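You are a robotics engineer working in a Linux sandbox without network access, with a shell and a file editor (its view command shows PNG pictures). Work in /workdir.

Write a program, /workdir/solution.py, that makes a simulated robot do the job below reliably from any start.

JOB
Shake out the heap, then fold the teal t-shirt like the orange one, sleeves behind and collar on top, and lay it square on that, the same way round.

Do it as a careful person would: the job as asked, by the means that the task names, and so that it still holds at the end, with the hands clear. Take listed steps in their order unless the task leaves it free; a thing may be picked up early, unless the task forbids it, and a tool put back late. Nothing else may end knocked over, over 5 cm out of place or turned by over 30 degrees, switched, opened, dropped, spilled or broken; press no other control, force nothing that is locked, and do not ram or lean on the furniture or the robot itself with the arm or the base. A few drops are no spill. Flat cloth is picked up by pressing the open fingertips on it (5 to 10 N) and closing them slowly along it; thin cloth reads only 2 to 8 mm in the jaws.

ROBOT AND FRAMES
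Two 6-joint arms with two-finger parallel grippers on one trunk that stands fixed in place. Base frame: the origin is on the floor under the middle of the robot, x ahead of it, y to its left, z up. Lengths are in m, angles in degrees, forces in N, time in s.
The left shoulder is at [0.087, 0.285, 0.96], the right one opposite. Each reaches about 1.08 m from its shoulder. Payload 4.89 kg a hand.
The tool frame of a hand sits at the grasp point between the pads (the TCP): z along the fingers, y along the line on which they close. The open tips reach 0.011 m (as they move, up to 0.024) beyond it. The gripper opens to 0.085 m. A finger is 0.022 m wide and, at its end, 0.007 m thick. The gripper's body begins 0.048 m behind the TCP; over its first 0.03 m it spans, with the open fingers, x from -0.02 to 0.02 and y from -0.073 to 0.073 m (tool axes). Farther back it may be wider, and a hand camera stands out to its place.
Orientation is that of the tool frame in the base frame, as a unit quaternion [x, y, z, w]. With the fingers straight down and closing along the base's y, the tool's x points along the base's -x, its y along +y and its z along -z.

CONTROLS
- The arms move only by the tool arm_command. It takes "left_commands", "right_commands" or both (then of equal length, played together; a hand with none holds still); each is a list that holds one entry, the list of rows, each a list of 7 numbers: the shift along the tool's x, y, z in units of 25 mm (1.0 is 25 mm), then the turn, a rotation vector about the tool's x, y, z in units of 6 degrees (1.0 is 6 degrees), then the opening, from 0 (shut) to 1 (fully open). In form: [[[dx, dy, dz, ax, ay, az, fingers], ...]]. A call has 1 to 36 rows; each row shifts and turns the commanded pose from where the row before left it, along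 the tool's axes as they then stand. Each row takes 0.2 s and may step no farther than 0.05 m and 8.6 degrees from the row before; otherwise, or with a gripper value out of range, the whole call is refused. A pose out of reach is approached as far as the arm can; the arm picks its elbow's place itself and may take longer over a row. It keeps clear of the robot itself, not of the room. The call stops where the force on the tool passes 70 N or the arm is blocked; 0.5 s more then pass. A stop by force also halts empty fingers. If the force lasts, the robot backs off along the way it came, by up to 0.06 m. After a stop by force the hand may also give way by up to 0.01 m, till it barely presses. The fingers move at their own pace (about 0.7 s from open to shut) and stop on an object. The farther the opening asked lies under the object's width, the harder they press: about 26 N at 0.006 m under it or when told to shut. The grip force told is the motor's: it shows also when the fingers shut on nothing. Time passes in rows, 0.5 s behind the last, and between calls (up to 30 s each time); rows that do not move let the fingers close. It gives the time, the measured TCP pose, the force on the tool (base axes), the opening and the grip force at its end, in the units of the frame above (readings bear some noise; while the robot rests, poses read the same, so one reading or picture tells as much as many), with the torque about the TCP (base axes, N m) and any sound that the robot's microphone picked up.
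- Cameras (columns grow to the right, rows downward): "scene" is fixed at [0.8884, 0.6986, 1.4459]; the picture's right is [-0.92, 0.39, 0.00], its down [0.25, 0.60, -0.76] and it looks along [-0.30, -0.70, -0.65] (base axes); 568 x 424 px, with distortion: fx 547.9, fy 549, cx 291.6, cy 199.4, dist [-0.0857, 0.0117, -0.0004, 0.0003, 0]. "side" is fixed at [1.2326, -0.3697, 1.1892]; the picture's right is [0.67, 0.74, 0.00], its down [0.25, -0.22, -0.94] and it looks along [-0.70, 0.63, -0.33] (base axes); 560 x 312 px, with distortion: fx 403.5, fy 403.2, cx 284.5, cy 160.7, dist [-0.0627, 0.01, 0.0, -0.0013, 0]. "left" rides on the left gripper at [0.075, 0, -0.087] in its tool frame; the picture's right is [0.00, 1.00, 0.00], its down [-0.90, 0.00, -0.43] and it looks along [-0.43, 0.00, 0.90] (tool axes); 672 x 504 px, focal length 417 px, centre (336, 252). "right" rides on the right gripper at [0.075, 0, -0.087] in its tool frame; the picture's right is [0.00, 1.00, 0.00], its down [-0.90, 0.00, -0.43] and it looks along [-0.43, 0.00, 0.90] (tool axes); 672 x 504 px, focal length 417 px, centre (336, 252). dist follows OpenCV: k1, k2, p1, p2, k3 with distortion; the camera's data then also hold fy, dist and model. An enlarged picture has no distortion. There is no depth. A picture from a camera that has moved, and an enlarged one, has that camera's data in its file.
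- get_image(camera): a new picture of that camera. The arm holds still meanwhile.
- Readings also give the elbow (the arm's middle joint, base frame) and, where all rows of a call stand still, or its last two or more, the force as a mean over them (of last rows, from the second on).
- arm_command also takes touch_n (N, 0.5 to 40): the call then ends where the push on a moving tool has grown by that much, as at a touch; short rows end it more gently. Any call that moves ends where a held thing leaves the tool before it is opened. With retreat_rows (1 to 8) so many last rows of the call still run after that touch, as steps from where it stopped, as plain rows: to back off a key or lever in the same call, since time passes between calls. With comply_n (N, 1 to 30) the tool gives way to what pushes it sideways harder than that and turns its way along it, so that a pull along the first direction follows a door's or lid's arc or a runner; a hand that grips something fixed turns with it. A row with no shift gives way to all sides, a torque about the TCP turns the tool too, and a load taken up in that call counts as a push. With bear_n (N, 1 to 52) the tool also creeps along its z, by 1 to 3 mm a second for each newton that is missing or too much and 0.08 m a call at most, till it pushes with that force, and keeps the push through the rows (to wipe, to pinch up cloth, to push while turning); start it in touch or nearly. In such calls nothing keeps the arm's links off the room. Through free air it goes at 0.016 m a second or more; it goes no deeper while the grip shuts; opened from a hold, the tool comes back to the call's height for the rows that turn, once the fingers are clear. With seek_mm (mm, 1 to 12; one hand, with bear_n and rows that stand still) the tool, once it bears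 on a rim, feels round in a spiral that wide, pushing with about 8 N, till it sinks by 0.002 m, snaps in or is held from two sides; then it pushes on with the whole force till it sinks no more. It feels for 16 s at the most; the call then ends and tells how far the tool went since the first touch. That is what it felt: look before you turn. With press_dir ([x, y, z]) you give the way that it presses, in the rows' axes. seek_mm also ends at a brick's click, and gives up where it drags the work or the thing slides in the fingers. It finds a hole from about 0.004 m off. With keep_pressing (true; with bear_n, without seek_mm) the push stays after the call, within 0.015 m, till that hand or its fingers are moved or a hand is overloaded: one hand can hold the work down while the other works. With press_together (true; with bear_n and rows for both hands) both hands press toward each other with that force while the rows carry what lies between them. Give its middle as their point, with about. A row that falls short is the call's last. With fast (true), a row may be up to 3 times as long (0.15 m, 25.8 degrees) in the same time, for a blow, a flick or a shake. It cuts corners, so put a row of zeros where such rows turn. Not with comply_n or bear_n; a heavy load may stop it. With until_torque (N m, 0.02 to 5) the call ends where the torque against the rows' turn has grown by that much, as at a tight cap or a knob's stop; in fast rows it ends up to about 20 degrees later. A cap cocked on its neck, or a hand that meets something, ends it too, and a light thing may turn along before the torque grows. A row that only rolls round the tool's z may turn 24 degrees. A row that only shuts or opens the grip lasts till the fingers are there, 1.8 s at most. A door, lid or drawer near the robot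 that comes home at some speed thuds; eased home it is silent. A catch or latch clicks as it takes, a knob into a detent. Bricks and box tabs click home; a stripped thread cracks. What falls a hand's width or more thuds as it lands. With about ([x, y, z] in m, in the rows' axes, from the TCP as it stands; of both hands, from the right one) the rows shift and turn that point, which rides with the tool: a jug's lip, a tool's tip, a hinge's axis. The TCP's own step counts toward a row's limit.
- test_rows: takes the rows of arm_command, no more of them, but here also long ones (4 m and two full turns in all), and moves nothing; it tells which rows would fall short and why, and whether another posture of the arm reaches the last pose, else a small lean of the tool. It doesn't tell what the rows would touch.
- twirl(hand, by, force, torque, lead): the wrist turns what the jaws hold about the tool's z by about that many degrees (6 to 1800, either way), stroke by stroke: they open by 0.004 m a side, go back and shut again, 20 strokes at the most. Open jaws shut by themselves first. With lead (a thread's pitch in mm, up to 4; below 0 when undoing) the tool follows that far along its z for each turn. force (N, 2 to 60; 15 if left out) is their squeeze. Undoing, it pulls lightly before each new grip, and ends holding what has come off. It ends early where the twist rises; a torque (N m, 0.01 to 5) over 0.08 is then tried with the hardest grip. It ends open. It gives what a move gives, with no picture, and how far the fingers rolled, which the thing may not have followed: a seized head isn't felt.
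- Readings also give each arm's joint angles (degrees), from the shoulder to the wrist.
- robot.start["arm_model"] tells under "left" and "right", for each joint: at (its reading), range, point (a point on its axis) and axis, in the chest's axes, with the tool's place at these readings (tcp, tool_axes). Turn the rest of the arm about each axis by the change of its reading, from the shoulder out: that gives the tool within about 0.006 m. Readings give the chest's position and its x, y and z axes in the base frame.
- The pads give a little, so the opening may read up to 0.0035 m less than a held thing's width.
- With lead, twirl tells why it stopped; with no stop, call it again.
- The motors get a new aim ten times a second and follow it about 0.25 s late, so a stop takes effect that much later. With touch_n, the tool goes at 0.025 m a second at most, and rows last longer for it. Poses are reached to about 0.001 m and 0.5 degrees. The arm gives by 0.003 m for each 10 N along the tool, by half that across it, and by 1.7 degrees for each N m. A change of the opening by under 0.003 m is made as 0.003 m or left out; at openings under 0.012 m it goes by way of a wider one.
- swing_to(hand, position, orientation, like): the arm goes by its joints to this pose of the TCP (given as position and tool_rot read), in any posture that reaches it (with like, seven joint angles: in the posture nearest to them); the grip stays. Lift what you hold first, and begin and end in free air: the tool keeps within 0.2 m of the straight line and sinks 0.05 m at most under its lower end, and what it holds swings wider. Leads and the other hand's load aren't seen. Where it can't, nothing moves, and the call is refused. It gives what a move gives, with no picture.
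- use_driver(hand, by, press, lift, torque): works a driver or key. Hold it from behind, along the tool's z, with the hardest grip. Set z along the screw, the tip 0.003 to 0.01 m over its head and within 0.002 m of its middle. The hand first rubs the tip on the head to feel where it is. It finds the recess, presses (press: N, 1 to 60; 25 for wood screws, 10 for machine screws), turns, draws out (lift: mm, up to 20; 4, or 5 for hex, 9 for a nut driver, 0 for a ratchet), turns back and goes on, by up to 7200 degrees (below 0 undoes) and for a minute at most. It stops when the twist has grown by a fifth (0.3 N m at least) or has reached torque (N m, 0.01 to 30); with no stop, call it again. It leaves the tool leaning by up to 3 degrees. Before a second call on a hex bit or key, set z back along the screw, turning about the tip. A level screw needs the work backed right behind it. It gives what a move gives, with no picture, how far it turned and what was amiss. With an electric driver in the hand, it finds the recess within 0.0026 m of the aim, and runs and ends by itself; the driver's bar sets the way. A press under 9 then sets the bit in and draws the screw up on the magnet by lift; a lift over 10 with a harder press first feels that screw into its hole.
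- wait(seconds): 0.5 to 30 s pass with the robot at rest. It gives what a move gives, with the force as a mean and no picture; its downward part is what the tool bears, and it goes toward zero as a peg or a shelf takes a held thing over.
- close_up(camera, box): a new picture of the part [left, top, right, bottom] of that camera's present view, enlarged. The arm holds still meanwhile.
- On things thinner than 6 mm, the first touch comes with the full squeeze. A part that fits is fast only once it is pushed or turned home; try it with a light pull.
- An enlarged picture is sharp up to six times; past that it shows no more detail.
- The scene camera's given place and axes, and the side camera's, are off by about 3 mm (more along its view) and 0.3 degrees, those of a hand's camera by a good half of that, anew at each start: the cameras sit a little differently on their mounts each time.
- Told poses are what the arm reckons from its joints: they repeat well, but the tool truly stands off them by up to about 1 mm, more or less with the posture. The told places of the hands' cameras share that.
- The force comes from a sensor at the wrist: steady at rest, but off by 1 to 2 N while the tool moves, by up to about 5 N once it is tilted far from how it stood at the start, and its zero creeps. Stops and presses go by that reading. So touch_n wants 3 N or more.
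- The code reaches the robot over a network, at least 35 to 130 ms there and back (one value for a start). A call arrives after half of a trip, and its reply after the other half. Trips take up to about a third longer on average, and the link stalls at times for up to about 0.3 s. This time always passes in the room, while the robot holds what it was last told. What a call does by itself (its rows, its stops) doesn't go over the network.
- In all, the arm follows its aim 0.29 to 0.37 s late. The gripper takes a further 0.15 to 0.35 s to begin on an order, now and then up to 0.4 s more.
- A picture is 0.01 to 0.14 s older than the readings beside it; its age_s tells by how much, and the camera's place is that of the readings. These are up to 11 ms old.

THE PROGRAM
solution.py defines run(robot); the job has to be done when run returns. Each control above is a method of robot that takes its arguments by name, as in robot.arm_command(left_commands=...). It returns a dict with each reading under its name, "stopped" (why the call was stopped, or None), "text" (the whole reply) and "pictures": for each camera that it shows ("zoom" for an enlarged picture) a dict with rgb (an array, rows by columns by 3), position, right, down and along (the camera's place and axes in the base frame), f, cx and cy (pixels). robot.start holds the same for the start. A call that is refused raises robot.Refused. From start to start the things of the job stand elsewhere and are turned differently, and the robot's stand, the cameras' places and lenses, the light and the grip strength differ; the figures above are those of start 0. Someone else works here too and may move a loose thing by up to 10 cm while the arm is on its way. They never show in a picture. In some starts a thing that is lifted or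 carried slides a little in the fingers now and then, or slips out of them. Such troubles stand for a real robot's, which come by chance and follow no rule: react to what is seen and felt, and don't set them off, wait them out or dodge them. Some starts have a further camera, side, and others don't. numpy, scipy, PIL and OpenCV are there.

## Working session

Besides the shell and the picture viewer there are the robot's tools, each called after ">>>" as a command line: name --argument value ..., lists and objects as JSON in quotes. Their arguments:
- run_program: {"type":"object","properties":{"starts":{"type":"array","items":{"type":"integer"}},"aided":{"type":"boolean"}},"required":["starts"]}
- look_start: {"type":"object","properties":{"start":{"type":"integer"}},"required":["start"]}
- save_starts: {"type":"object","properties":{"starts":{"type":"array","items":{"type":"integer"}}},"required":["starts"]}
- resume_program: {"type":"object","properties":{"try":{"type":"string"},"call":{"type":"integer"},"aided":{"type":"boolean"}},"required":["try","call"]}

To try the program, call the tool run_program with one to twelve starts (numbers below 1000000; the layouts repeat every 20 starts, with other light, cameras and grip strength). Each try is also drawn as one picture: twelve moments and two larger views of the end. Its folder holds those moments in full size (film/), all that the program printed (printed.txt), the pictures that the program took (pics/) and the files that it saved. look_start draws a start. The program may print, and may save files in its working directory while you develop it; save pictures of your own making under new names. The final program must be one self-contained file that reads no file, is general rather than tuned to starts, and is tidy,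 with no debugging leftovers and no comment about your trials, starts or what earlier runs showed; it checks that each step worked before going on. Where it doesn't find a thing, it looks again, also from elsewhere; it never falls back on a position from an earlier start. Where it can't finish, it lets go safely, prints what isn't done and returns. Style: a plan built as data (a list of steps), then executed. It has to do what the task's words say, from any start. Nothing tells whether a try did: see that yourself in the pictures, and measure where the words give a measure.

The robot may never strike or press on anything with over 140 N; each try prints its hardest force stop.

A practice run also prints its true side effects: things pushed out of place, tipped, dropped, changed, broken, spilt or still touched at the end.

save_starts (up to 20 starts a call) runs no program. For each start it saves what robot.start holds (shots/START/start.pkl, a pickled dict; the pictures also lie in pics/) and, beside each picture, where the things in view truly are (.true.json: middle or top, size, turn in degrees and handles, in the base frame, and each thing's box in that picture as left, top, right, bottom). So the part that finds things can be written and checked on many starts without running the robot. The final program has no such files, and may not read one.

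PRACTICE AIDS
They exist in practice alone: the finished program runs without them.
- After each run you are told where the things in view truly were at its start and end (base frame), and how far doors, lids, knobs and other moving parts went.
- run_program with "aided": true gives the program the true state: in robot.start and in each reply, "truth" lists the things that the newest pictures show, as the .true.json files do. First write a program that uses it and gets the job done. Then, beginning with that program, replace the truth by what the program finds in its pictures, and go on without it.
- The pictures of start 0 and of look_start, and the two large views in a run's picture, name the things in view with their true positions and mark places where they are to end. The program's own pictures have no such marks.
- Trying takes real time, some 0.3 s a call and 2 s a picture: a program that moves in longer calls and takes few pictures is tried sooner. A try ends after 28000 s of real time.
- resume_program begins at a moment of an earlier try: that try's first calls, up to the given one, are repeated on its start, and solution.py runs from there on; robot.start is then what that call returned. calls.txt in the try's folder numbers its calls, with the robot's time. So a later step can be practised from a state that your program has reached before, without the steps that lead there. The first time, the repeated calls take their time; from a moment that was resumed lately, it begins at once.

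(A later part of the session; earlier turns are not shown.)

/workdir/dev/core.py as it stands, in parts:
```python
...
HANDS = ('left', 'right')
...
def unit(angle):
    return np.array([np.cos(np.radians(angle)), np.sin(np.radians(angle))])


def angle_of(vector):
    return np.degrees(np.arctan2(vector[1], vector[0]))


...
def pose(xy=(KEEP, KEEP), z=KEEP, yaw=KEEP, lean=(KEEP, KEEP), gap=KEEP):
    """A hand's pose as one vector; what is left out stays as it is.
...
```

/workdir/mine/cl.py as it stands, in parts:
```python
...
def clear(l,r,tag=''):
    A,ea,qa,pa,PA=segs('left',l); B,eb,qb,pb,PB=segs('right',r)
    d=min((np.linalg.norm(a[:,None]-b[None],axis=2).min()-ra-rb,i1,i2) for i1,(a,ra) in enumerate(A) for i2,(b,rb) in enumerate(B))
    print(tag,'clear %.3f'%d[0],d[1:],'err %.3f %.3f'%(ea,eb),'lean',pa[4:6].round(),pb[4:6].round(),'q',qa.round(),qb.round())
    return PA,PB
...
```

```bash
cd /workdir && cat dev/hooks.py dev/e11.py dev/mk.sh; cat mine/t11.py; cat mine/cl.py; ls runs | tail -30
```

```text
# ---- dev hooks
import time, json, traceback
_log = open('log.txt', 'w')
def note(*a): print(*a, file=_log, flush=True)
class TimeUp(Exception): pass
class Spy:
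    limit = 1e9
    def __init__(s, r): s._r = r; s.start = r.start; s.Refused = r.Refused; s.n = 0; s.t0 = time.time(); s.clock = 0
    def __getattr__(s, name):
        def call(**kw):
            if s.clock > s.limit: raise TimeUp()
            o = getattr(s._r, name)(**kw); s.n += 1
            who = '.'.join([f.name for f in traceback.extract_stack()[:-1] if f.name not in ('move', 'picture', '<module>', 'go')][-2:])
            if 'clock' in o:
                s.clock = o['clock']
                f = lambda h: '%d,%d,%d o%.1f F%d,%d,%d' % (*np.round(np.array(o[h+'_position'])*1000), o[h+'_opening']*1000, *np.round(o[h+'_wrist_force']))
                extra = [l for l in o['text'].split('\n') if not any(l.startswith(k) for k in ('clock', 'left', 'right', 'chest'))]
                note('%d %.1f/%.0f %s | L %s | R %s %s' % (s.n, o['clock'], time.time()-s.t0, who, f('left'), f('right'), (o['stopped'] or ' '.join(extra))[:150]))
            else:
                t = [t for t in o.get('truth') or [] if 'teal' in t['name']]
                note(s.n, who, 'PIC', kw.get('camera'), [t[0].get(k) for k in ('own_corners', 'neck', 'top_z', 'lies_open')] if t else '')
                for c, p in o.get('pictures', {}).items():
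                    n = 'c%03d_%s_%s' % (s.n, who, c)
                    cv2.imwrite(n + '.png', p['rgb'][..., ::-1])
                    json.dump({k: (v.tolist() if hasattr(v, 'tolist') else v) for k, v in p.items() if k != 'rgb'}, open(n + '.json', 'w'))
            return o
        return call
_fs = View.free_sleeve
def _f(self, *a):
    r = _fs(self, *a); note('    fit', r and (r.lie.origin.round(3).tolist(), round(r.lie.turn), r.lie.side), round(r.misfit, 1) if r else 'none', 'area', round(self.area, 3), 'print', len(self.chest_print)); return r
View.free_sleeve = _f
_tip = lowest_tip
def lowest_tip(*a):
    r = _tip(*a); note('    tip', r.round(3)); return r
HOMES = [[0.516, 0.375, 1.05, 0.554, -0.086, 1.052], [0.501, 0.359, 0.99, 0.559, -0.039, 1.053], [0.671, 0.399, 1.031, 0.643, -0.073, 0.99], [0.611, 0.515, 0.998, 0.543, -0.137, 1.063], [0.513, 0.444, 1.059, 0.559, -0.045, 1.068], [0.608, 0.376, 1.036, 0.643, -0.077, 0.998], [0.498, 0.427, 1.048, 0.613, -0.089, 1.031], [0.642, 0.418, 0.998, 0.628, -0.141, 0.989], [0.539, 0.395, 0.978, 0.553, -0.091, 1.005], [0.636, 0.48, 0.974, 0.594, -0.07, 0.999], [0.524, 0.362, 1.063, 0.609, -0.075, 1.006], [0.67, 0.442, 1.047, 0.542, -0.143, 1.023], [0.548, 0.332, 0.986, 0.559, -0.045, 1.012], [0.522, 0.319, 0.975, 0.641, -0.087, 0.979], [0.499, 0.443, 0.989, 0.558, -0.05, 1.036], [0.52, 0.392, 1.046, 0.556, -0.07, 1.053], [0.622, 0.392, 1.016, 0.557, -0.061, 0.998], [0.626, 0.448, 1.057, 0.559, -0.04, 1.075], [0.61, 0.452, 0.995, 0.556, -0.075, 1.048], [0.64, 0.479, 1.042, 0.556, -0.071, 1.013]]
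def layout(robot): return int(np.argmin(np.linalg.norm(np.array(HOMES)-[*robot.start['left_position'], *robot.start['right_position']], axis=1)))

NAMES = 'hem overhang press inward inset grip pitch fold bulge low back brush'.split()
VARS = {
 2:  (.052, .060, 5, 25, .030, .002, 88, .005, .030, .022, 0, .05),
 9:  (.052, .070, 5, 25, .030, -.004, 88, .005, .040, .022, -12, .05),
 15: (.046, .060, 5, 30, .025, .002, 80, .015, .030, .016, 0, .05),
 11: (.052, .050, 5, 25, .030, .002, 88, -.005, .020, .022, -12, .05),
 14: (.046, .070, 5, 20, .035, -.004, 88, .005, .030, .016, -12, .06),
 7:  (.052, .060, 4, 25, .025, .002, 88, .015, .040, .022, -20, .04),
 19: (.046, .060, 6, 30, .030, -.004, 80, -.005, .030, .028, 0, .05),
 5:  (.052, .060, 5, 25, .035, .002, 88, .005, .020, .016, -20, .05),
 13: (.046, .050, 5, 20, .030, .002, 88, .005, .030, .022, -12, .06),
 4:  (.052, .060, 5, 25, .030, .002, 88, .005, .030, .022, -12, .05),
 8:  (.052, .060, 5, 25, .030, .002, 88, .005, .030, .022, -12, .05),
 3:  (.052, .060, 5, 25, .030, .002, 88, .005, .030, .022, -12, .05)}
VAR = {}
def run(robot):
    k = layout(robot)
    VAR.update(zip(NAMES, VARS[k]))
    note(k, VAR)
    robot = Spy(robot); robot.limit = 300
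    for s in PLAN[-5:]: s.back_to = None
    try: execute(Job(robot), robot)
    except TimeUp as e: note('TROUBLE', repr(e))
    except Exception: note(traceback.format_exc())
#!/bin/bash
cd /workdir; cat "$@" > solution.py; python3 -m py_compile solution.py && echo built
import sys,os,glob; sys.path.insert(0,'/workdir/dev'); os.makedirs('/tmp/t',exist_ok=True); os.chdir('/tmp/t')
import stub,geo,numpy as np,cv2,traceback
G={}; exec(open('/workdir/solution.py').read(),G); G['_log']=sys.stdout
k=int(sys.argv[1])
L=lambda r,s,c: geo.load(glob.glob(f'/workdir/runs/{r}_start{s}/c{c:03d}*left.png')[0])
tips=iter([[.76,.05,1.2]]*2+[[.72,.18,1.0]]*2+[[.76,.05,.97]]*2+[[.72,.18,1.0]]*90)
G['lowest_tip']=lambda p,h: np.array(next(tips))
def synth(things,src):
    p=dict(src); im=np.full_like(p['rgb'],150)
    for (x,y,a,l,w,z,col) in things:
        c,s=np.cos(np.radians(a)),np.sin(np.radians(a))
        def fill(P,col):
            P=np.array(P)@np.array([[c,s],[-s,c]])+[x,y]; cv2.fillPoly(im,[np.round(geo.project(p,np.c_[P,np.full(len(P),z)])[0]).astype(np.int32)],col)
        fill([[-l/2,-w/2],[l/2,-w/2],[l/2,w/2],[-l/2,w/2]],col); m=l/2-.165; fill([[m-.03,-.03],[m+.03,-.03],[m+.03,.03],[m-.03,.03]],(250,250,240))
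    p['rgb']=im; return p
TEAL,OR=(40,120,105),(200,110,40)
pile=geo.load(glob.glob(f'/workdir/shots/{k}/pics/*left.png')[0]) if 0 else None
pf=glob.glob(f'/workdir/runs/0[01]*_start{k}/c002*look_left.png') or glob.glob(f'/workdir/runs/011_start2/c002*left.png')
pile=geo.load(pf[-1]); ov=L('010',14,67)
opening=[L('011',2,4),L('011',2,25),L('011',2,35),L('011',2,45)]
if '-h' in sys.argv: opening=[L('011',2,4),L('011',2,25),L('011',13,25)*0 if 0 else L('011',13,35),L('011',13,35),L('011',2,35),L('011',2,45)]
seq=iter([pile,*opening,L('011',9,53),L('011',9,60),L('011',9,66)])
state={}
def pics(c,s):
    st=[f.name for f in traceback.extract_stack()]
    J=state['job']
    if 'look' not in st: return pile
    if 'fetch_pile' in st: return pile
    if 'lay_on_pile' in st: return synth([(.64,-.02,180,.235,.21,.752,TEAL),(*G['MEETING_POINT'],float(np.clip(J.home.ahead,-6,2)),.232,.205,.78,OR)],ov)
    if 'result' in st: return synth([(*J.pile.middle,J.pile.ahead,.244,.22,.799,TEAL)],ov if s.r['left_position'][1]<.3 else pile)
    return next(seq)
_i=G['Job'].__init__
def init(s,r): _i(s,r); state['job']=s
G['Job'].__init__=init
S=stub.Stub(pics,k); _a=S.arm_command
def a(**kw):
    o=_a(**kw)
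    if '-q' in sys.argv: print('     q',S.q['left'].round(),S.q['right'].round())
    return o
S.arm_command=a
G['run'](S)
import sys; sys.path.insert(0,'/workdir/dev')
import numpy as np, kin
G={'note':lambda *a:None}; exec(open('/workdir/dev/core.py').read(),G); globals().update({k:v for k,v in G.items() if k[0]!='_'})
def segs(h,p6):
    p6=leaned_to_reach(h,p6); p=p6[:3]; R=axes_of(p6)
    q0=np.array(kin.M[h]['at'])[kin.IDX]
    for part in (0.33,0.66,1):
        pp=p6.copy(); pp[3:6]*=part; q0,e=kin.ik(h,p,axes_of(pp),q0)
    q=q0; P=kin.fk(h,q,True)[1]
    L=[(P[2],P[3],.045),(P[3],P[4],.05),(P[4],P[5]+(P[5]-p)/np.linalg.norm(P[5]-p)*.1,.048),(p-R[:,2]*.085,p-R[:,2]*.28,.045),(p+R@[0,-.03,-.05],p+R@[0,.03,-.05],.025),(p+R@[.075,0,-.087],p+R@[.06,0,-.1],.028),(p,p-R[:,2]*.05,.015),(P[1],P[2],.065)]
    return [(np.linspace(a,b,12),r) for a,b,r in L],e,q,p6,P
def clear(l,r,tag=''):
    A,ea,qa,pa,PA=segs('left',l); B,eb,qb,pb,PB=segs('right',r)
    d=min((np.linalg.norm(a[:,None]-b[None],axis=2).min()-ra-rb,i1,i2) for i1,(a,ra) in enumerate(A) for i2,(b,rb) in enumerate(B))
    print(tag,'clear %.3f'%d[0],d[1:],'err %.3f %.3f'%(ea,eb),'lean',pa[4:6].round(),pb[4:6].round(),'q',qa.round(),qb.round())
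    return PA,PB
if __name__=='__main__':
    P=lambda x,y,z,yaw,lx,ly: pose((x,y),z,yaw,(lx,ly),0.03)
    clear(P(.80,.29,.77,-90,-42,0),P(.60,.29,.77,90,45,0),'blocked?')
    clear(P(.78,-.09,.77,0,0,0),P(.63,-.09,.77,0,35,0),'ok v4 start')
    clear(P(.78,.32,.78,0,0,-30),P(.63,.32,.78,0,35,0),'ok v4 end')
    PA,PB=clear(P(.687,.112,.77,0,35,0),P(.833,.117,.77,180,0,0),'ok v3'); print(np.round(PB,3))
    for y in (.14,0,-.14):
        for ll,rl in (((35,0),(18,0)),((35,0),(0,0)),((50,0),(0,0)),((35,-15),(0,0)),((35,0),(0,15)),((35,-10),(0,10))):
            clear(P(.69,y,.77,0,*ll),P(.86,y,.77,180,*rl),'A %s %s %s'%(y,ll,rl))
        for ll,rl in (((0,0),(35,0)),((20,0),(35,0)),((20,0),(45,0)),((15,-15),(35,15))):
            clear(P(.86,y,.77,0,*ll),P(.69,y,.77,0,*rl),'B %s %s %s'%(y,ll,rl))
012_start2
012_start4
012_start5
012_start6
012_start7
012_start9
013_start0
013_start1
013_start10
013_start11
013_start12
013_start16
013_start19
013_start3
013_start4
013_start6
013_start7
013_start8
014_start11
014_start14
014_start15
014_start17
014_start18
014_start19
014_start2
014_start4
014_start6
014_start7
014_start8
014_start9
```

```bash
cd /workdir && cat dev/kin.py dev/stub.py; grep -n "def fold_hem_up" -A14 runs/011_start9/solution.py 2>/dev/null | head -30; ls runs/011_start9 | head -50; ls dev mine
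```

```text
import numpy as np, pickle
from scipy.spatial.transform import Rotation as Rot
from scipy.optimize import least_squares
M = pickle.load(open('/workdir/shots/0/start.pkl','rb'))['arm_model']
IDX=[0,1,3,4,5,6]
def fk(h,q,pts=False):
    m=M[h]; R=np.eye(3); t=np.zeros(3); P=[]
    for i,a in zip(IDX,q):
        ax=np.array(m['axis'][i]); p=np.array(m['point'][i]); P.append(R@p+t+[0,0,.96])
        Q=Rot.from_rotvec(ax/np.linalg.norm(ax)*np.radians(a-m['at'][i])).as_matrix()
        t=t+R@(p-Q@p); R=R@Q
    out=R@np.array(m['tcp'])+t+[0,0,.96], R@np.array(m['tool_axes']).T
    return (out,P) if pts else out
def ik(h,p,R,q0=None):
    m=M[h]; lo,hi=np.array(m['range'])[IDX].T
    q0=np.array(m['at'])[IDX] if q0 is None else q0
    def f(q):
        a,A=fk(h,q); return np.r_[a-p,0.2*Rot.from_matrix(A@R.T).as_rotvec()]
    r=least_squares(f,np.clip(q0,lo+.01,hi-.01),bounds=(lo,hi)); return r.x,np.linalg.norm(r.fun)
"""kinematic stub: checks row limits, reach and joint ranges"""
import numpy as np, pickle, sys
sys.path.insert(0,'/workdir/dev')
from scipy.spatial.transform import Rotation as Rot
import kin
class Stub:
    class Refused(Exception): pass
    def __init__(s, pics, start=0):
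        s.start=pickle.load(open(f'/workdir/shots/{start}/start.pkl','rb')); s.r=dict(s.start); s.pics=pics; s.t=0
        s.q={h:np.array(s.start[h+'_joint angles'])[kin.IDX] for h in('left','right')}
    def arm_command(s,**kw):
        fast=kw.get('fast'); segs={}
        n=max(len(kw.get(h+'_commands',[[]])[0]) for h in('left','right'))
        for i in range(n):
          for h in('left','right'):
            p=np.array(s.r[h+'_position']); R=Rot.from_quat(s.r[h+'_tool_rot']).as_matrix()
            if h+'_commands' in kw:
                rows=kw[h+'_commands'][0]; assert len(rows)==n<=36; row=np.array(rows[i]); assert np.isfinite(row).all()
                assert np.linalg.norm(row[:3])*.025<=(.15 if fast else .05)+1e-6 and np.linalg.norm(row[3:6])*6<=(25.8 if fast else 8.6),row
                p=p+R@row[:3]*.025; R=R@Rot.from_rotvec(row[3:6]*6,degrees=True).as_matrix()
                q,e=kin.ik(h,p,R,s.q[h])
                if e>2e-3: print('   !! reach',h,i,p.round(3),round(e,4),q.round())
                if np.abs(q-s.q[h]).max()>40: print('   !! jump',h,i,p.round(3),(q-s.q[h]).round())
                s.q[h]=q; s.r[h+'_position']=p.tolist(); s.r[h+'_tool_rot']=Rot.from_matrix(R).as_quat().tolist(); s.r[h+'_opening']=max(row[6]*.085,.003)
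                cam=p+R@[.075,0,-.087]
                if cam[2]<.775 and cam[0]>.56: print('   !! camera low',h,cam.round(3))
            P=kin.fk(h,s.q[h],True)[1]
            L=[(P[2],P[3],.045),(P[3],P[4],.05),(P[4],P[5]+(P[5]-p)/np.linalg.norm(P[5]-p)*.1,.048),(p-R[:,2]*.085,p-R[:,2]*.28,.045),(p+R@[0,-.03,-.05],p+R@[0,.03,-.05],.025),(p+R@[.075,0,-.087],p+R@[.06,0,-.1],.028),(p,p-R[:,2]*.05,.015),(P[1],P[2],.065)]
            segs[h]=[(np.linspace(a,b,8),r) for a,b,r in L]
          d=min((np.linalg.norm(a[:,None]-b[None],axis=2).min()-ra-rb,i1,i2) for i1,(a,ra) in enumerate(segs['left']) for i2,(b,rb) in enumerate(segs['right']))
          if d[0]<.045: print('   !! arms near',i,round(d[0],3),d[1:],np.round(s.r['left_position'],2),np.round(s.r['right_position'],2))
        s.t+=n*.2+.6; s.r.update(clock=s.t,stopped=None,text=''); return dict(s.r)
    def get_image(s,camera): return {'pictures':{camera:s.pics(camera,s)}}
770:    def fold_hem_up(self):
771-        box = self.see_folded(0.007, self.lie.turn + 180, HEM[1])
772-        lie = Lie(box.place(box.length / 2), box.ahead + 180)
773-        (low, high), shoulders = self.view.extent(lie, 0, 0.44), self.view.extent(lie, 0, 0.08)
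774-        spots, ends = {}, {}
775-        for hand, u in {'left': high - 0.022, 'right': low + 0.022}.items():
776-            yaw, hem = wrap(box.ahead - 90), self.view.extent(lie, 1, u)[1]
777-            spots[hand] = pose(lie.place((u, hem - 0.02)), yaw=yaw, lean={'left': (0, 0), 'right': (35, 0)}[hand], gap=0.034)
778-            target = lie.place((u + shoulders.mean() - (low + high) / 2, 0.044))
779-            ends[hand] = resting(pose(target, 0, yaw, {'left': (0, -30), 'right': (35, 0)}[hand], 0.03), TABLE_Z + 0.018)
780-        self.pinch(spots, TABLE_Z + 0.007)
781-        self.fold_over(ends, {h: 0.13 for h in HANDS})
782-        self.let_go(*HANDS)
783-
784-    def turn_over(self):
c002_see_pile.look_left.json
c002_see_pile.look_left.png
c004_pick_up.look_left.json
c004_pick_up.look_left.png
c008_open_heap.take_lowest_left.json
c008_open_heap.take_lowest_left.png
c010_open_heap.take_lowest_left.json
c010_open_heap.take_lowest_left.png
c012_open_heap.take_lowest_left.json
c012_open_heap.take_lowest_left.png
c016_open_heap.take_lowest_right.json
c016_open_heap.take_lowest_right.png
c018_open_heap.take_lowest_right.json
c018_open_heap.take_lowest_right.png
c020_open_heap.take_lowest_right.json
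c020_open_heap.take_lowest_right.png
c025_see_sleeve.look_left.json
c025_see_sleeve.look_left.png
c031_shake_out.shake_and_lay_scene.json
c031_shake_out.shake_and_lay_scene.png
c035_see_sleeve.look_left.json
c035_see_sleeve.look_left.png
c041_spread.shake_and_lay_scene.json
c041_spread.shake_and_lay_scene.png
c045_see_sleeve.look_left.json
c045_see_sleeve.look_left.png
c053_see_sleeve.look_left.json
c053_see_sleeve.look_left.png
c057_execute.fold_second_side_scene.json
c057_execute.fold_second_side_scene.png
c060_see_folded.look_left.json
c060_see_folded.look_left.png
c066_see_folded.look_left.json
c066_see_folded.look_left.png
c070_execute.turn_over_scene.json
c070_execute.turn_over_scene.png
c072_execute.turn_over_scene.json
c072_execute.turn_over_scene.png
c074_execute.turn_over_scene.json
c074_execute.turn_over_scene.png
c077_see_pile.look_left.json
c077_see_pile.look_left.png
c079_see_folded.look_left.json
c079_see_folded.look_left.png
calls.txt
film
film.png
log.txt
pics
printed.txt
dev:
brief.py
core.py
core_v1.py
core_v2.py
core_v3.py
core_v4.py
core_v5.py
core_v6.py
core_v7.py
e1.py
e10.py
e11.py
e2.py
e3.py
e4.py
e5.py
e6.py
e7.py
e8.py
e9.py
geo.py
hooks.py
job.py
job_v1.py
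job_v2.py
job_v3.py
job_v4.py
job_v5.py
job_v6.py
job_v7.py
kin.py
lib.py
looks.py
mk.sh
mont.py
solution_batch2.py
stub.py

mine:
c1.py
cl.py
cl2.py
col.py
f1.py
f2.py
f3.py
f4.py
f5.py
f6.py
f7.py
g.py
looks.txt
m.png
m1.png
m2.png
o.py
o1.py
o2.py
s1.py
sheet.py
sheet2.py
sheet_left.png
sheet_right.png
sheet_scene.png
sheet_side.png
t10.py
t11.py
t4.py
t5.py
t6.py
t7.py
t8.py
t9.py
tr.py
w.py
```

```bash
cd /workdir && cat mine/o2.py mine/g.py dev/brief.py; tail -30 runs/011_start9/log.txt
```

```text
"""per start: ortho crops of the named looks, centred on the cloth.  usage: RUN pattern size res starts..."""
import sys,glob,re; sys.path.insert(0,'dev'); import geo,cv2,numpy as np
G={'note':lambda *a:None}; exec(open('dev/core.py').read(),G)
run,pat,size,res=sys.argv[1],sys.argv[2],float(sys.argv[3]),float(sys.argv[4]); rows=[]
for s in sys.argv[5:]:
    s,*sel=s.split(':'); ims=[]
    fs=[f for f in sorted(glob.glob(f'runs/{run}_start{s}/c*look_left.png')) if re.search(pat,f)]
    if sel: fs=[fs[int(i)] for i in sel[0].split(',') if -len(fs)<=int(i)<len(fs)]
    for f in fs:
        p=geo.load(f); z=.797 if p['position'][1]>.45 else .75
        v=G['View'](p,G['teal_pixels'],z); c=(v.points.min(0)+v.points.max(0))/2 if len(v.points) else [.78,.6]; c=np.round(c,3)
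        n=int(size/res)
        im=geo.ortho(p,z,c[0]-size/2,c[0]+size/2,c[1]-size/2,c[1]+size/2,res)[:n,:n,::-1].astype('f4')
        im=np.clip(im*125/np.median(im[n//3:2*n//3,n//3:2*n//3,1]),0,255).astype('u1')
        cv2.putText(im,s+' '+f.split('/')[-1][1:4],(2,12),0,.45,(0,0,255),1); ims.append(im)
    if ims: rows.append(np.hstack(ims))
W=max(max(r.shape[1] for r in rows),1500); packed=[]
for r in rows:
    if packed and packed[-1].shape[1]+r.shape[1]<=W: packed[-1]=np.hstack([packed[-1],r])
    else: packed.append(r)
W=max(r.shape[1] for r in packed)
cv2.imwrite('mine/m.png',np.vstack([np.pad(r,((0,0),(0,W-r.shape[1]),(0,0))) for r in packed]))
import sys,glob,cv2,numpy as np
n,w=int(sys.argv[1]),int(sys.argv[2]); ims=[]
for pat in sys.argv[3:]:
    for f in sorted(glob.glob(pat)):
        im=cv2.imread(f); im=cv2.resize(im,(w,w*3//4),interpolation=cv2.INTER_AREA); cv2.putText(im,f.replace('runs/','')[:28],(2,12),0,.42,(0,255,255),1); ims.append(im)
while len(ims)%n: ims.append(ims[0]*0)
cv2.imwrite('mine/m.png',np.vstack([np.hstack(ims[i:i+n]) for i in range(0,len(ims),n)]))
import sys,re
for s in sys.argv[2:]:
    out=[]; t=''
    for l in open(f'runs/{sys.argv[1]}_start{s}/log.txt'):
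        if not l.strip(): continue
        m=re.match(r'(\d+) ([\d.]+)/(\d+) (\S+)',l)
        if m:
            t=f'#{m[1]}@{float(m[2]):.0f}'; last=m[3]
            if m[4].endswith(('pinch','scoop','sweep')):
                o=re.findall(r' o([\d.]+)',l)
                if min(map(float,o))<15: out.append('p'+'/'.join(x if float(x)<15 else '-' for x in o))
        elif l.startswith('TROUBLE'): out.append(f'\n   !{t} '+l[8:75].strip())
        elif l.startswith('    length'): out.append('L'+l.split()[1])
        elif l.startswith('    span'): out.append('s%d'%(1000*float(l.split()[2])))
        elif l.split()[0]=='short': out.append('SHORT'+t+':'+l.split()[1])
        elif l.split()[0] in('flat','folds'): out.append(l.strip().split(' Lie')[0])
        elif l.startswith('    fit'):
            w=l.split(); f='f%s(a%s%s)'%(w[-5],w[-3][1:],'U' if int(w[-1])>250 else '')
            if not out or out[-1]!=f: out.append(f)
        elif l.split()[0] in('box','result'): out.append('\n   '+t+' '+l.strip().split(' Box')[0])
    print('==',s,' '.join(out),t,last)
74 execute.turn_over PIC scene [[[0.794, 0.16, 0.765], [0.792, 0.068, 0.769], [0.753, 0.125, 0.785], [0.697, 0.13, 0.764]], [0.709, -0.018, 0.755], 0.805, 0.26]
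75 183.6/2501 turn_over.let_go | L 880,171,838 o35.3 F0,0,0 | R 879,30,836 o34.9 F-1,0,0 
76 186.5/2512 see_pile.look | L 657,561,1314 o85.3 F1,0,0 | R 549,-198,1001 o85.0 F0,0,0 
77 see_pile.look PIC left [[[0.845, 0.156, 0.79], [0.823, 0.076, 0.778], [0.749, 0.127, 0.784], [0.693, 0.131, 0.767]], [0.706, -0.019, 0.754], 0.802, 0.3]
78 188.5/2515 see_folded.look | L 654,160,1314 o85.3 F-1,0,0 | R 551,-200,1000 o85.0 F0,0,0 
79 see_folded.look PIC left [[[0.845, 0.156, 0.79], [0.823, 0.076, 0.778], [0.749, 0.127, 0.784], [0.693, 0.131, 0.767]], [0.706, -0.019, 0.754], 0.802, 0.3]
    box [0.738, 0.081, 1.0, 0.286, 0.222, 0.822]
TROUBLE Trouble('the folds do not lie square')
Traceback (most recent call last):
  File "solution.py", line 886, in execute
    step.do(job)
    ~~~~~~~^^^^^
  File "solution.py", line 824, in lay_on_pile
    box, pile, depth = self.see_folded(0.012, 0, 0.245), self.pile, 0.03
                       ~~~~~~~~~~~~~~~^^^^^^^^^^^^^^^^^
  File "solution.py", line 523, in see_folded
    raise Trouble('the folds do not lie square')
<run_path>.Trouble: the folds do not lie square

During handling of the above exception, another exception occurred:

Traceback (most recent call last):
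  File "solution.py", line 954, in run
    try: execute(Job(robot), robot)
         ~~~~~~~^^^^^^^^^^^^^^^^^^^
  File "solution.py", line 894, in execute
    index, misses = [s.do for s in PLAN].index(step.back_to), 0
                    ~~~~~~~~~~~~~~~~~~~~~~~~~~^^^^^^^^^^^^^^
ValueError: None is not in list
```

```bash
cd /workdir && python3 mine/o2.py 011 'see_folded' 0.32 0.001 9:1 11:1 6:1 2:1 5:1 7:1 4:1 15:1; grep -h "box" runs/011_start*/log.txt | head -40; cat > mine/p1.py <<'E'
import sys; sys.path.insert(0,'/workdir/mine')
from cl import *
SIDE={'left':1,'right':-1}
def hold(middle,z,pitch,inward,half=.075,ahead=0):
    poses={}
    for hand in HANDS:
        way=np.array([unit(pitch)[1],-SIDE[hand]*np.tan(np.radians(inward)),unit(pitch)[0]])
        lean=np.degrees(np.arctan2(np.linalg.norm(way[:2]),way[2]))*unit(ahead+angle_of(way))
        poses[hand]=pose(middle+SIDE[hand]*half*unit(ahead+90),z,ahead-SIDE[hand]*(90+inward*pitch/90),lean,.085)
    return poses
for inward in (-5,0,5,10):
  for pitch in (76,82,88):
    for x in (.505,.55):
      h=hold(np.array([x,-.02]),.73,pitch,inward); clear(h['left'],h['right'],f'{inward} {pitch} {x}')
print(kin.M['left']['range'])
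E
python3 mine/p1.py
```

```text
    box [0.706, 0.119, 88.432, 0.47, 0.199, 0.899]
    box [0.711, 0.23, 90.932, 0.236, 0.206, 0.923]
    box [0.716, 0.128, 90.466, 0.474, 0.203, 0.961]
    box [0.716, 0.24, 91.466, 0.235, 0.206, 0.95]
    box [0.712, 0.118, 89.912, 0.475, 0.198, 0.952]
    box [0.712, 0.231, 91.412, 0.239, 0.202, 0.941]
    box [0.769, 0.117, -14.0, 0.279, 0.209, 0.873]
    box [0.698, 0.118, 91.283, 0.476, 0.184, 0.961]
    box [0.697, 0.231, 93.783, 0.229, 0.192, 0.938]
    box [0.725, 0.189, 21.0, 0.184, 0.344, 0.812]
    box, pile, depth = self.see_folded(0.012, 0, 0.245), self.pile, 0.03
    box [0.709, 0.122, 89.756, 0.47, 0.192, 0.957]
    box [0.713, 0.232, 90.256, 0.238, 0.196, 0.944]
    box [0.708, 0.133, 90.433, 0.467, 0.201, 0.966]
    box [0.708, 0.245, 91.933, 0.228, 0.204, 0.952]
    box [0.807, 0.091, 3.5, 0.208, 0.205, 0.812]
    box, pile, depth = self.see_folded(0.012, 0, 0.245), self.pile, 0.03
    box [0.706, 0.118, 90.932, 0.468, 0.202, 0.96]
    box [0.705, 0.23, 93.932, 0.229, 0.206, 0.954]
    box [0.708, 0.13, 88.97, 0.472, 0.197, 0.96]
    box [0.708, 0.245, 91.97, 0.232, 0.2, 0.946]
    box [0.738, 0.081, 1.0, 0.286, 0.222, 0.822]
    box, pile, depth = self.see_folded(0.012, 0, 0.245), self.pile, 0.03
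-5 76 0.505 clear 0.011 (3, 3) err 0.000 0.000 lean [76.  7.] [76. -7.] q [ 44.  73. 110. 253. 137. -76.] [ 39.  73. 115. 259. 133. -78.]
-5 76 0.55 clear 0.011 (3, 3) err 0.000 0.000 lean [76.  7.] [76. -7.] q [ 40.  73. 107. 250. 133. -77.] [ 35.  73. 111. 256. 129. -79.]
-5 82 0.505 clear 0.011 (3, 3) err 0.000 0.000 lean [82.  7.] [82. -7.] q [ 44.  77. 106. 261. 138. -81.] [ 40.  77. 111. 267. 134. -83.]
-5 82 0.55 clear 0.011 (3, 3) err 0.000 0.000 lean [82.  7.] [82. -7.] q [ 40.  77. 102. 258. 135. -83.] [ 36.  77. 107. 263. 130. -84.]
-5 88 0.505 clear 0.009 (2, 2) err 0.000 0.002 lean [88.  8.] [88. -8.] q [ 44.  80. 101. 268. 139. -88.] [ 40.  80. 106. 273. 135. -88.]
-5 88 0.55 clear 0.011 (3, 3) err 0.000 0.000 lean [88.  8.] [88. -8.] q [ 40.  80.  97. 265. 135. -88.] [ 36.  81. 102. 270. 131. -88.]
0 76 0.505 clear 0.054 (2, 2) err 0.000 0.000 lean [76.  0.] [76.  0.] q [ 42.  73. 113. 257. 130. -78.] [ 37.  74. 117. 264. 126. -80.]
0 76 0.55 clear 0.054 (2, 2) err 0.000 0.000 lean [76.  0.] [76.  0.] q [ 38.  73. 109. 254. 126. -79.] [ 33.  73. 113. 260. 122. -81.]
0 82 0.505 clear 0.054 (2, 2) err 0.000 0.000 lean [82.  0.] [82.  0.] q [ 42.  77. 108. 265. 131. -83.] [ 37.  78. 113. 271. 127. -84.]
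0 82 0.55 clear 0.054 (2, 2) err 0.000 0.000 lean [82.  0.] [82.  0.] q [ 38.  77. 105. 261. 128. -84.] [ 33.  77. 109. 267. 123. -85.]
0 88 0.505 clear 0.042 (2, 2) err 0.000 0.010 lean [88.  0.] [88.  0.] q [ 42.  81. 104. 271. 132. -88.] [ 38.  80. 109. 273. 130. -86.]
0 88 0.55 clear 0.054 (2, 2) err 0.000 0.000 lean [88.  0.] [88.  0.] q [ 38.  80. 100. 268. 128. -88.] [ 34.  81. 105. 273. 124. -89.]
5 76 0.505 clear 0.075 (3, 3) err 0.000 0.000 lean [76. -7.] [76.  7.] q [ 39.  74. 115. 261. 123. -80.] [ 34.  75. 119. 268. 118. -82.]
5 76 0.55 clear 0.075 (3, 3) err 0.000 0.000 lean [76. -7.] [76.  7.] q [ 35.  73. 111. 258. 119. -81.] [ 30.  74. 115. 264. 114. -83.]
5 82 0.505 clear 0.075 (3, 3) err 0.000 0.003 lean [82. -7.] [82.  7.] q [ 40.  77. 111. 268. 124. -84.] [ 35.  78. 115. 273. 120. -85.]
5 82 0.55 clear 0.075 (3, 3) err 0.000 0.000 lean [82. -7.] [82.  7.] q [ 36.  77. 107. 265. 120. -85.] [ 31.  77. 111. 270. 115. -86.]
5 88 0.505 clear 0.070 (2, 2) err 0.004 0.019 lean [88. -8.] [88.  8.] q [ 40.  80. 106. 273. 126. -88.] [ 37.  79. 112. 273. 124. -86.]
5 88 0.55 clear 0.075 (3, 3) err 0.000 0.008 lean [88. -8.] [88.  8.] q [ 36.  81. 102. 271. 121. -89.] [ 31.  80. 107. 273. 117. -88.]
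10 76 0.505 clear 0.090 (3, 3) err 0.000 0.000 lean [ 75. -14.] [75. 14.] q [ 36.  74. 116. 265. 115. -82.] [ 31.  75. 121. 271. 110. -83.]
10 76 0.55 clear 0.090 (3, 3) err 0.000 0.000 lean [ 75. -14.] [75. 14.] q [ 32.  73. 113. 261. 111. -83.] [ 27.  74. 117. 267. 106. -84.]
10 82 0.505 clear 0.090 (3, 3) err 0.000 0.011 lean [ 81. -14.] [81. 14.] q [ 37.  78. 113. 271. 116. -85.] [ 32.  77. 117. 273. 113. -85.]
10 82 0.55 clear 0.090 (3, 3) err 0.000 0.000 lean [ 81. -14.] [81. 14.] q [ 33.  77. 109. 267. 112. -86.] [ 27.  78. 113. 273. 107. -87.]
10 88 0.505 clear 0.090 (3, 3) err 0.012 0.027 lean [ 87. -15.] [87. 15.] q [ 38.  79. 109. 273. 119. -87.] [ 34.  78. 114. 273. 118. -86.]
10 88 0.55 clear 0.090 (3, 3) err 0.000 0.015 lean [ 87. -15.] [87. 15.] q [ 33.  81. 105. 273. 113. -89.] [ 29.  79. 110. 273. 111. -88.]
[[-170.0, 170.0], [-95.0, 112.0], [0.0, 0.0], [2.0, 164.0], [-66.0, 273.0], [-170.0, 170.0], [-175.0, 175.0]]
```

View /workdir/mine/m.png

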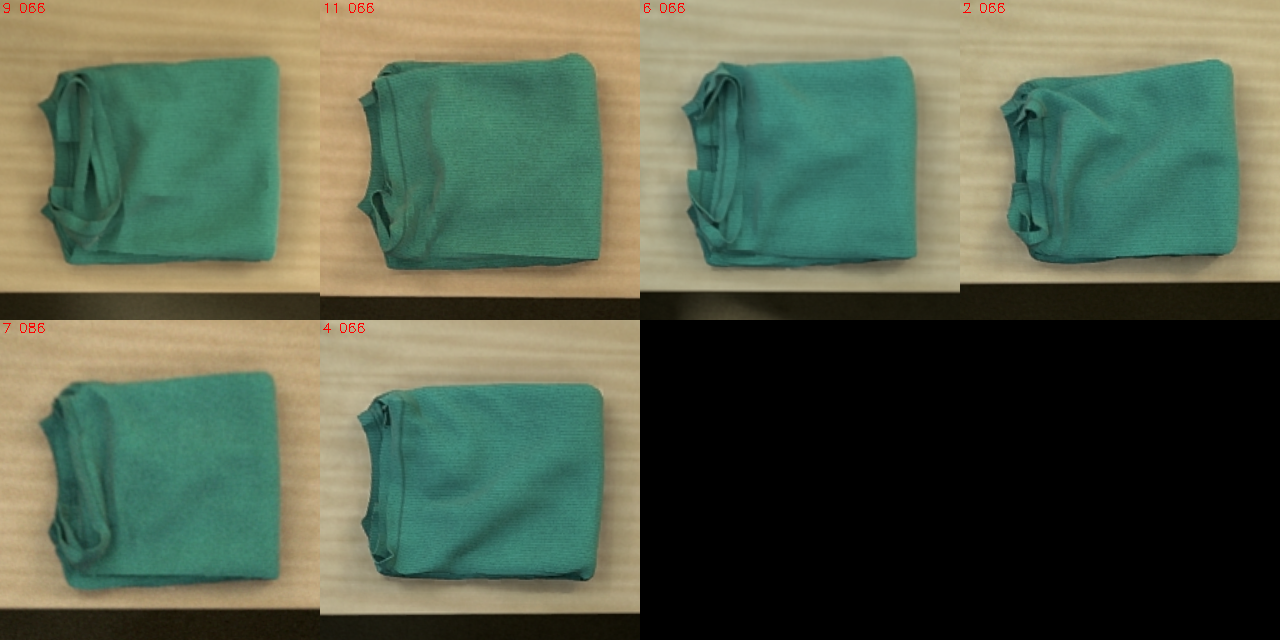

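```bash
cd /workdir && python3 mine/o2.py 014 'see_sleeve' 0.62 0.0016 9:1,2,3 11:1,2,3 2:1,2,3 7:1,2,3
```

```text
(no output)
```

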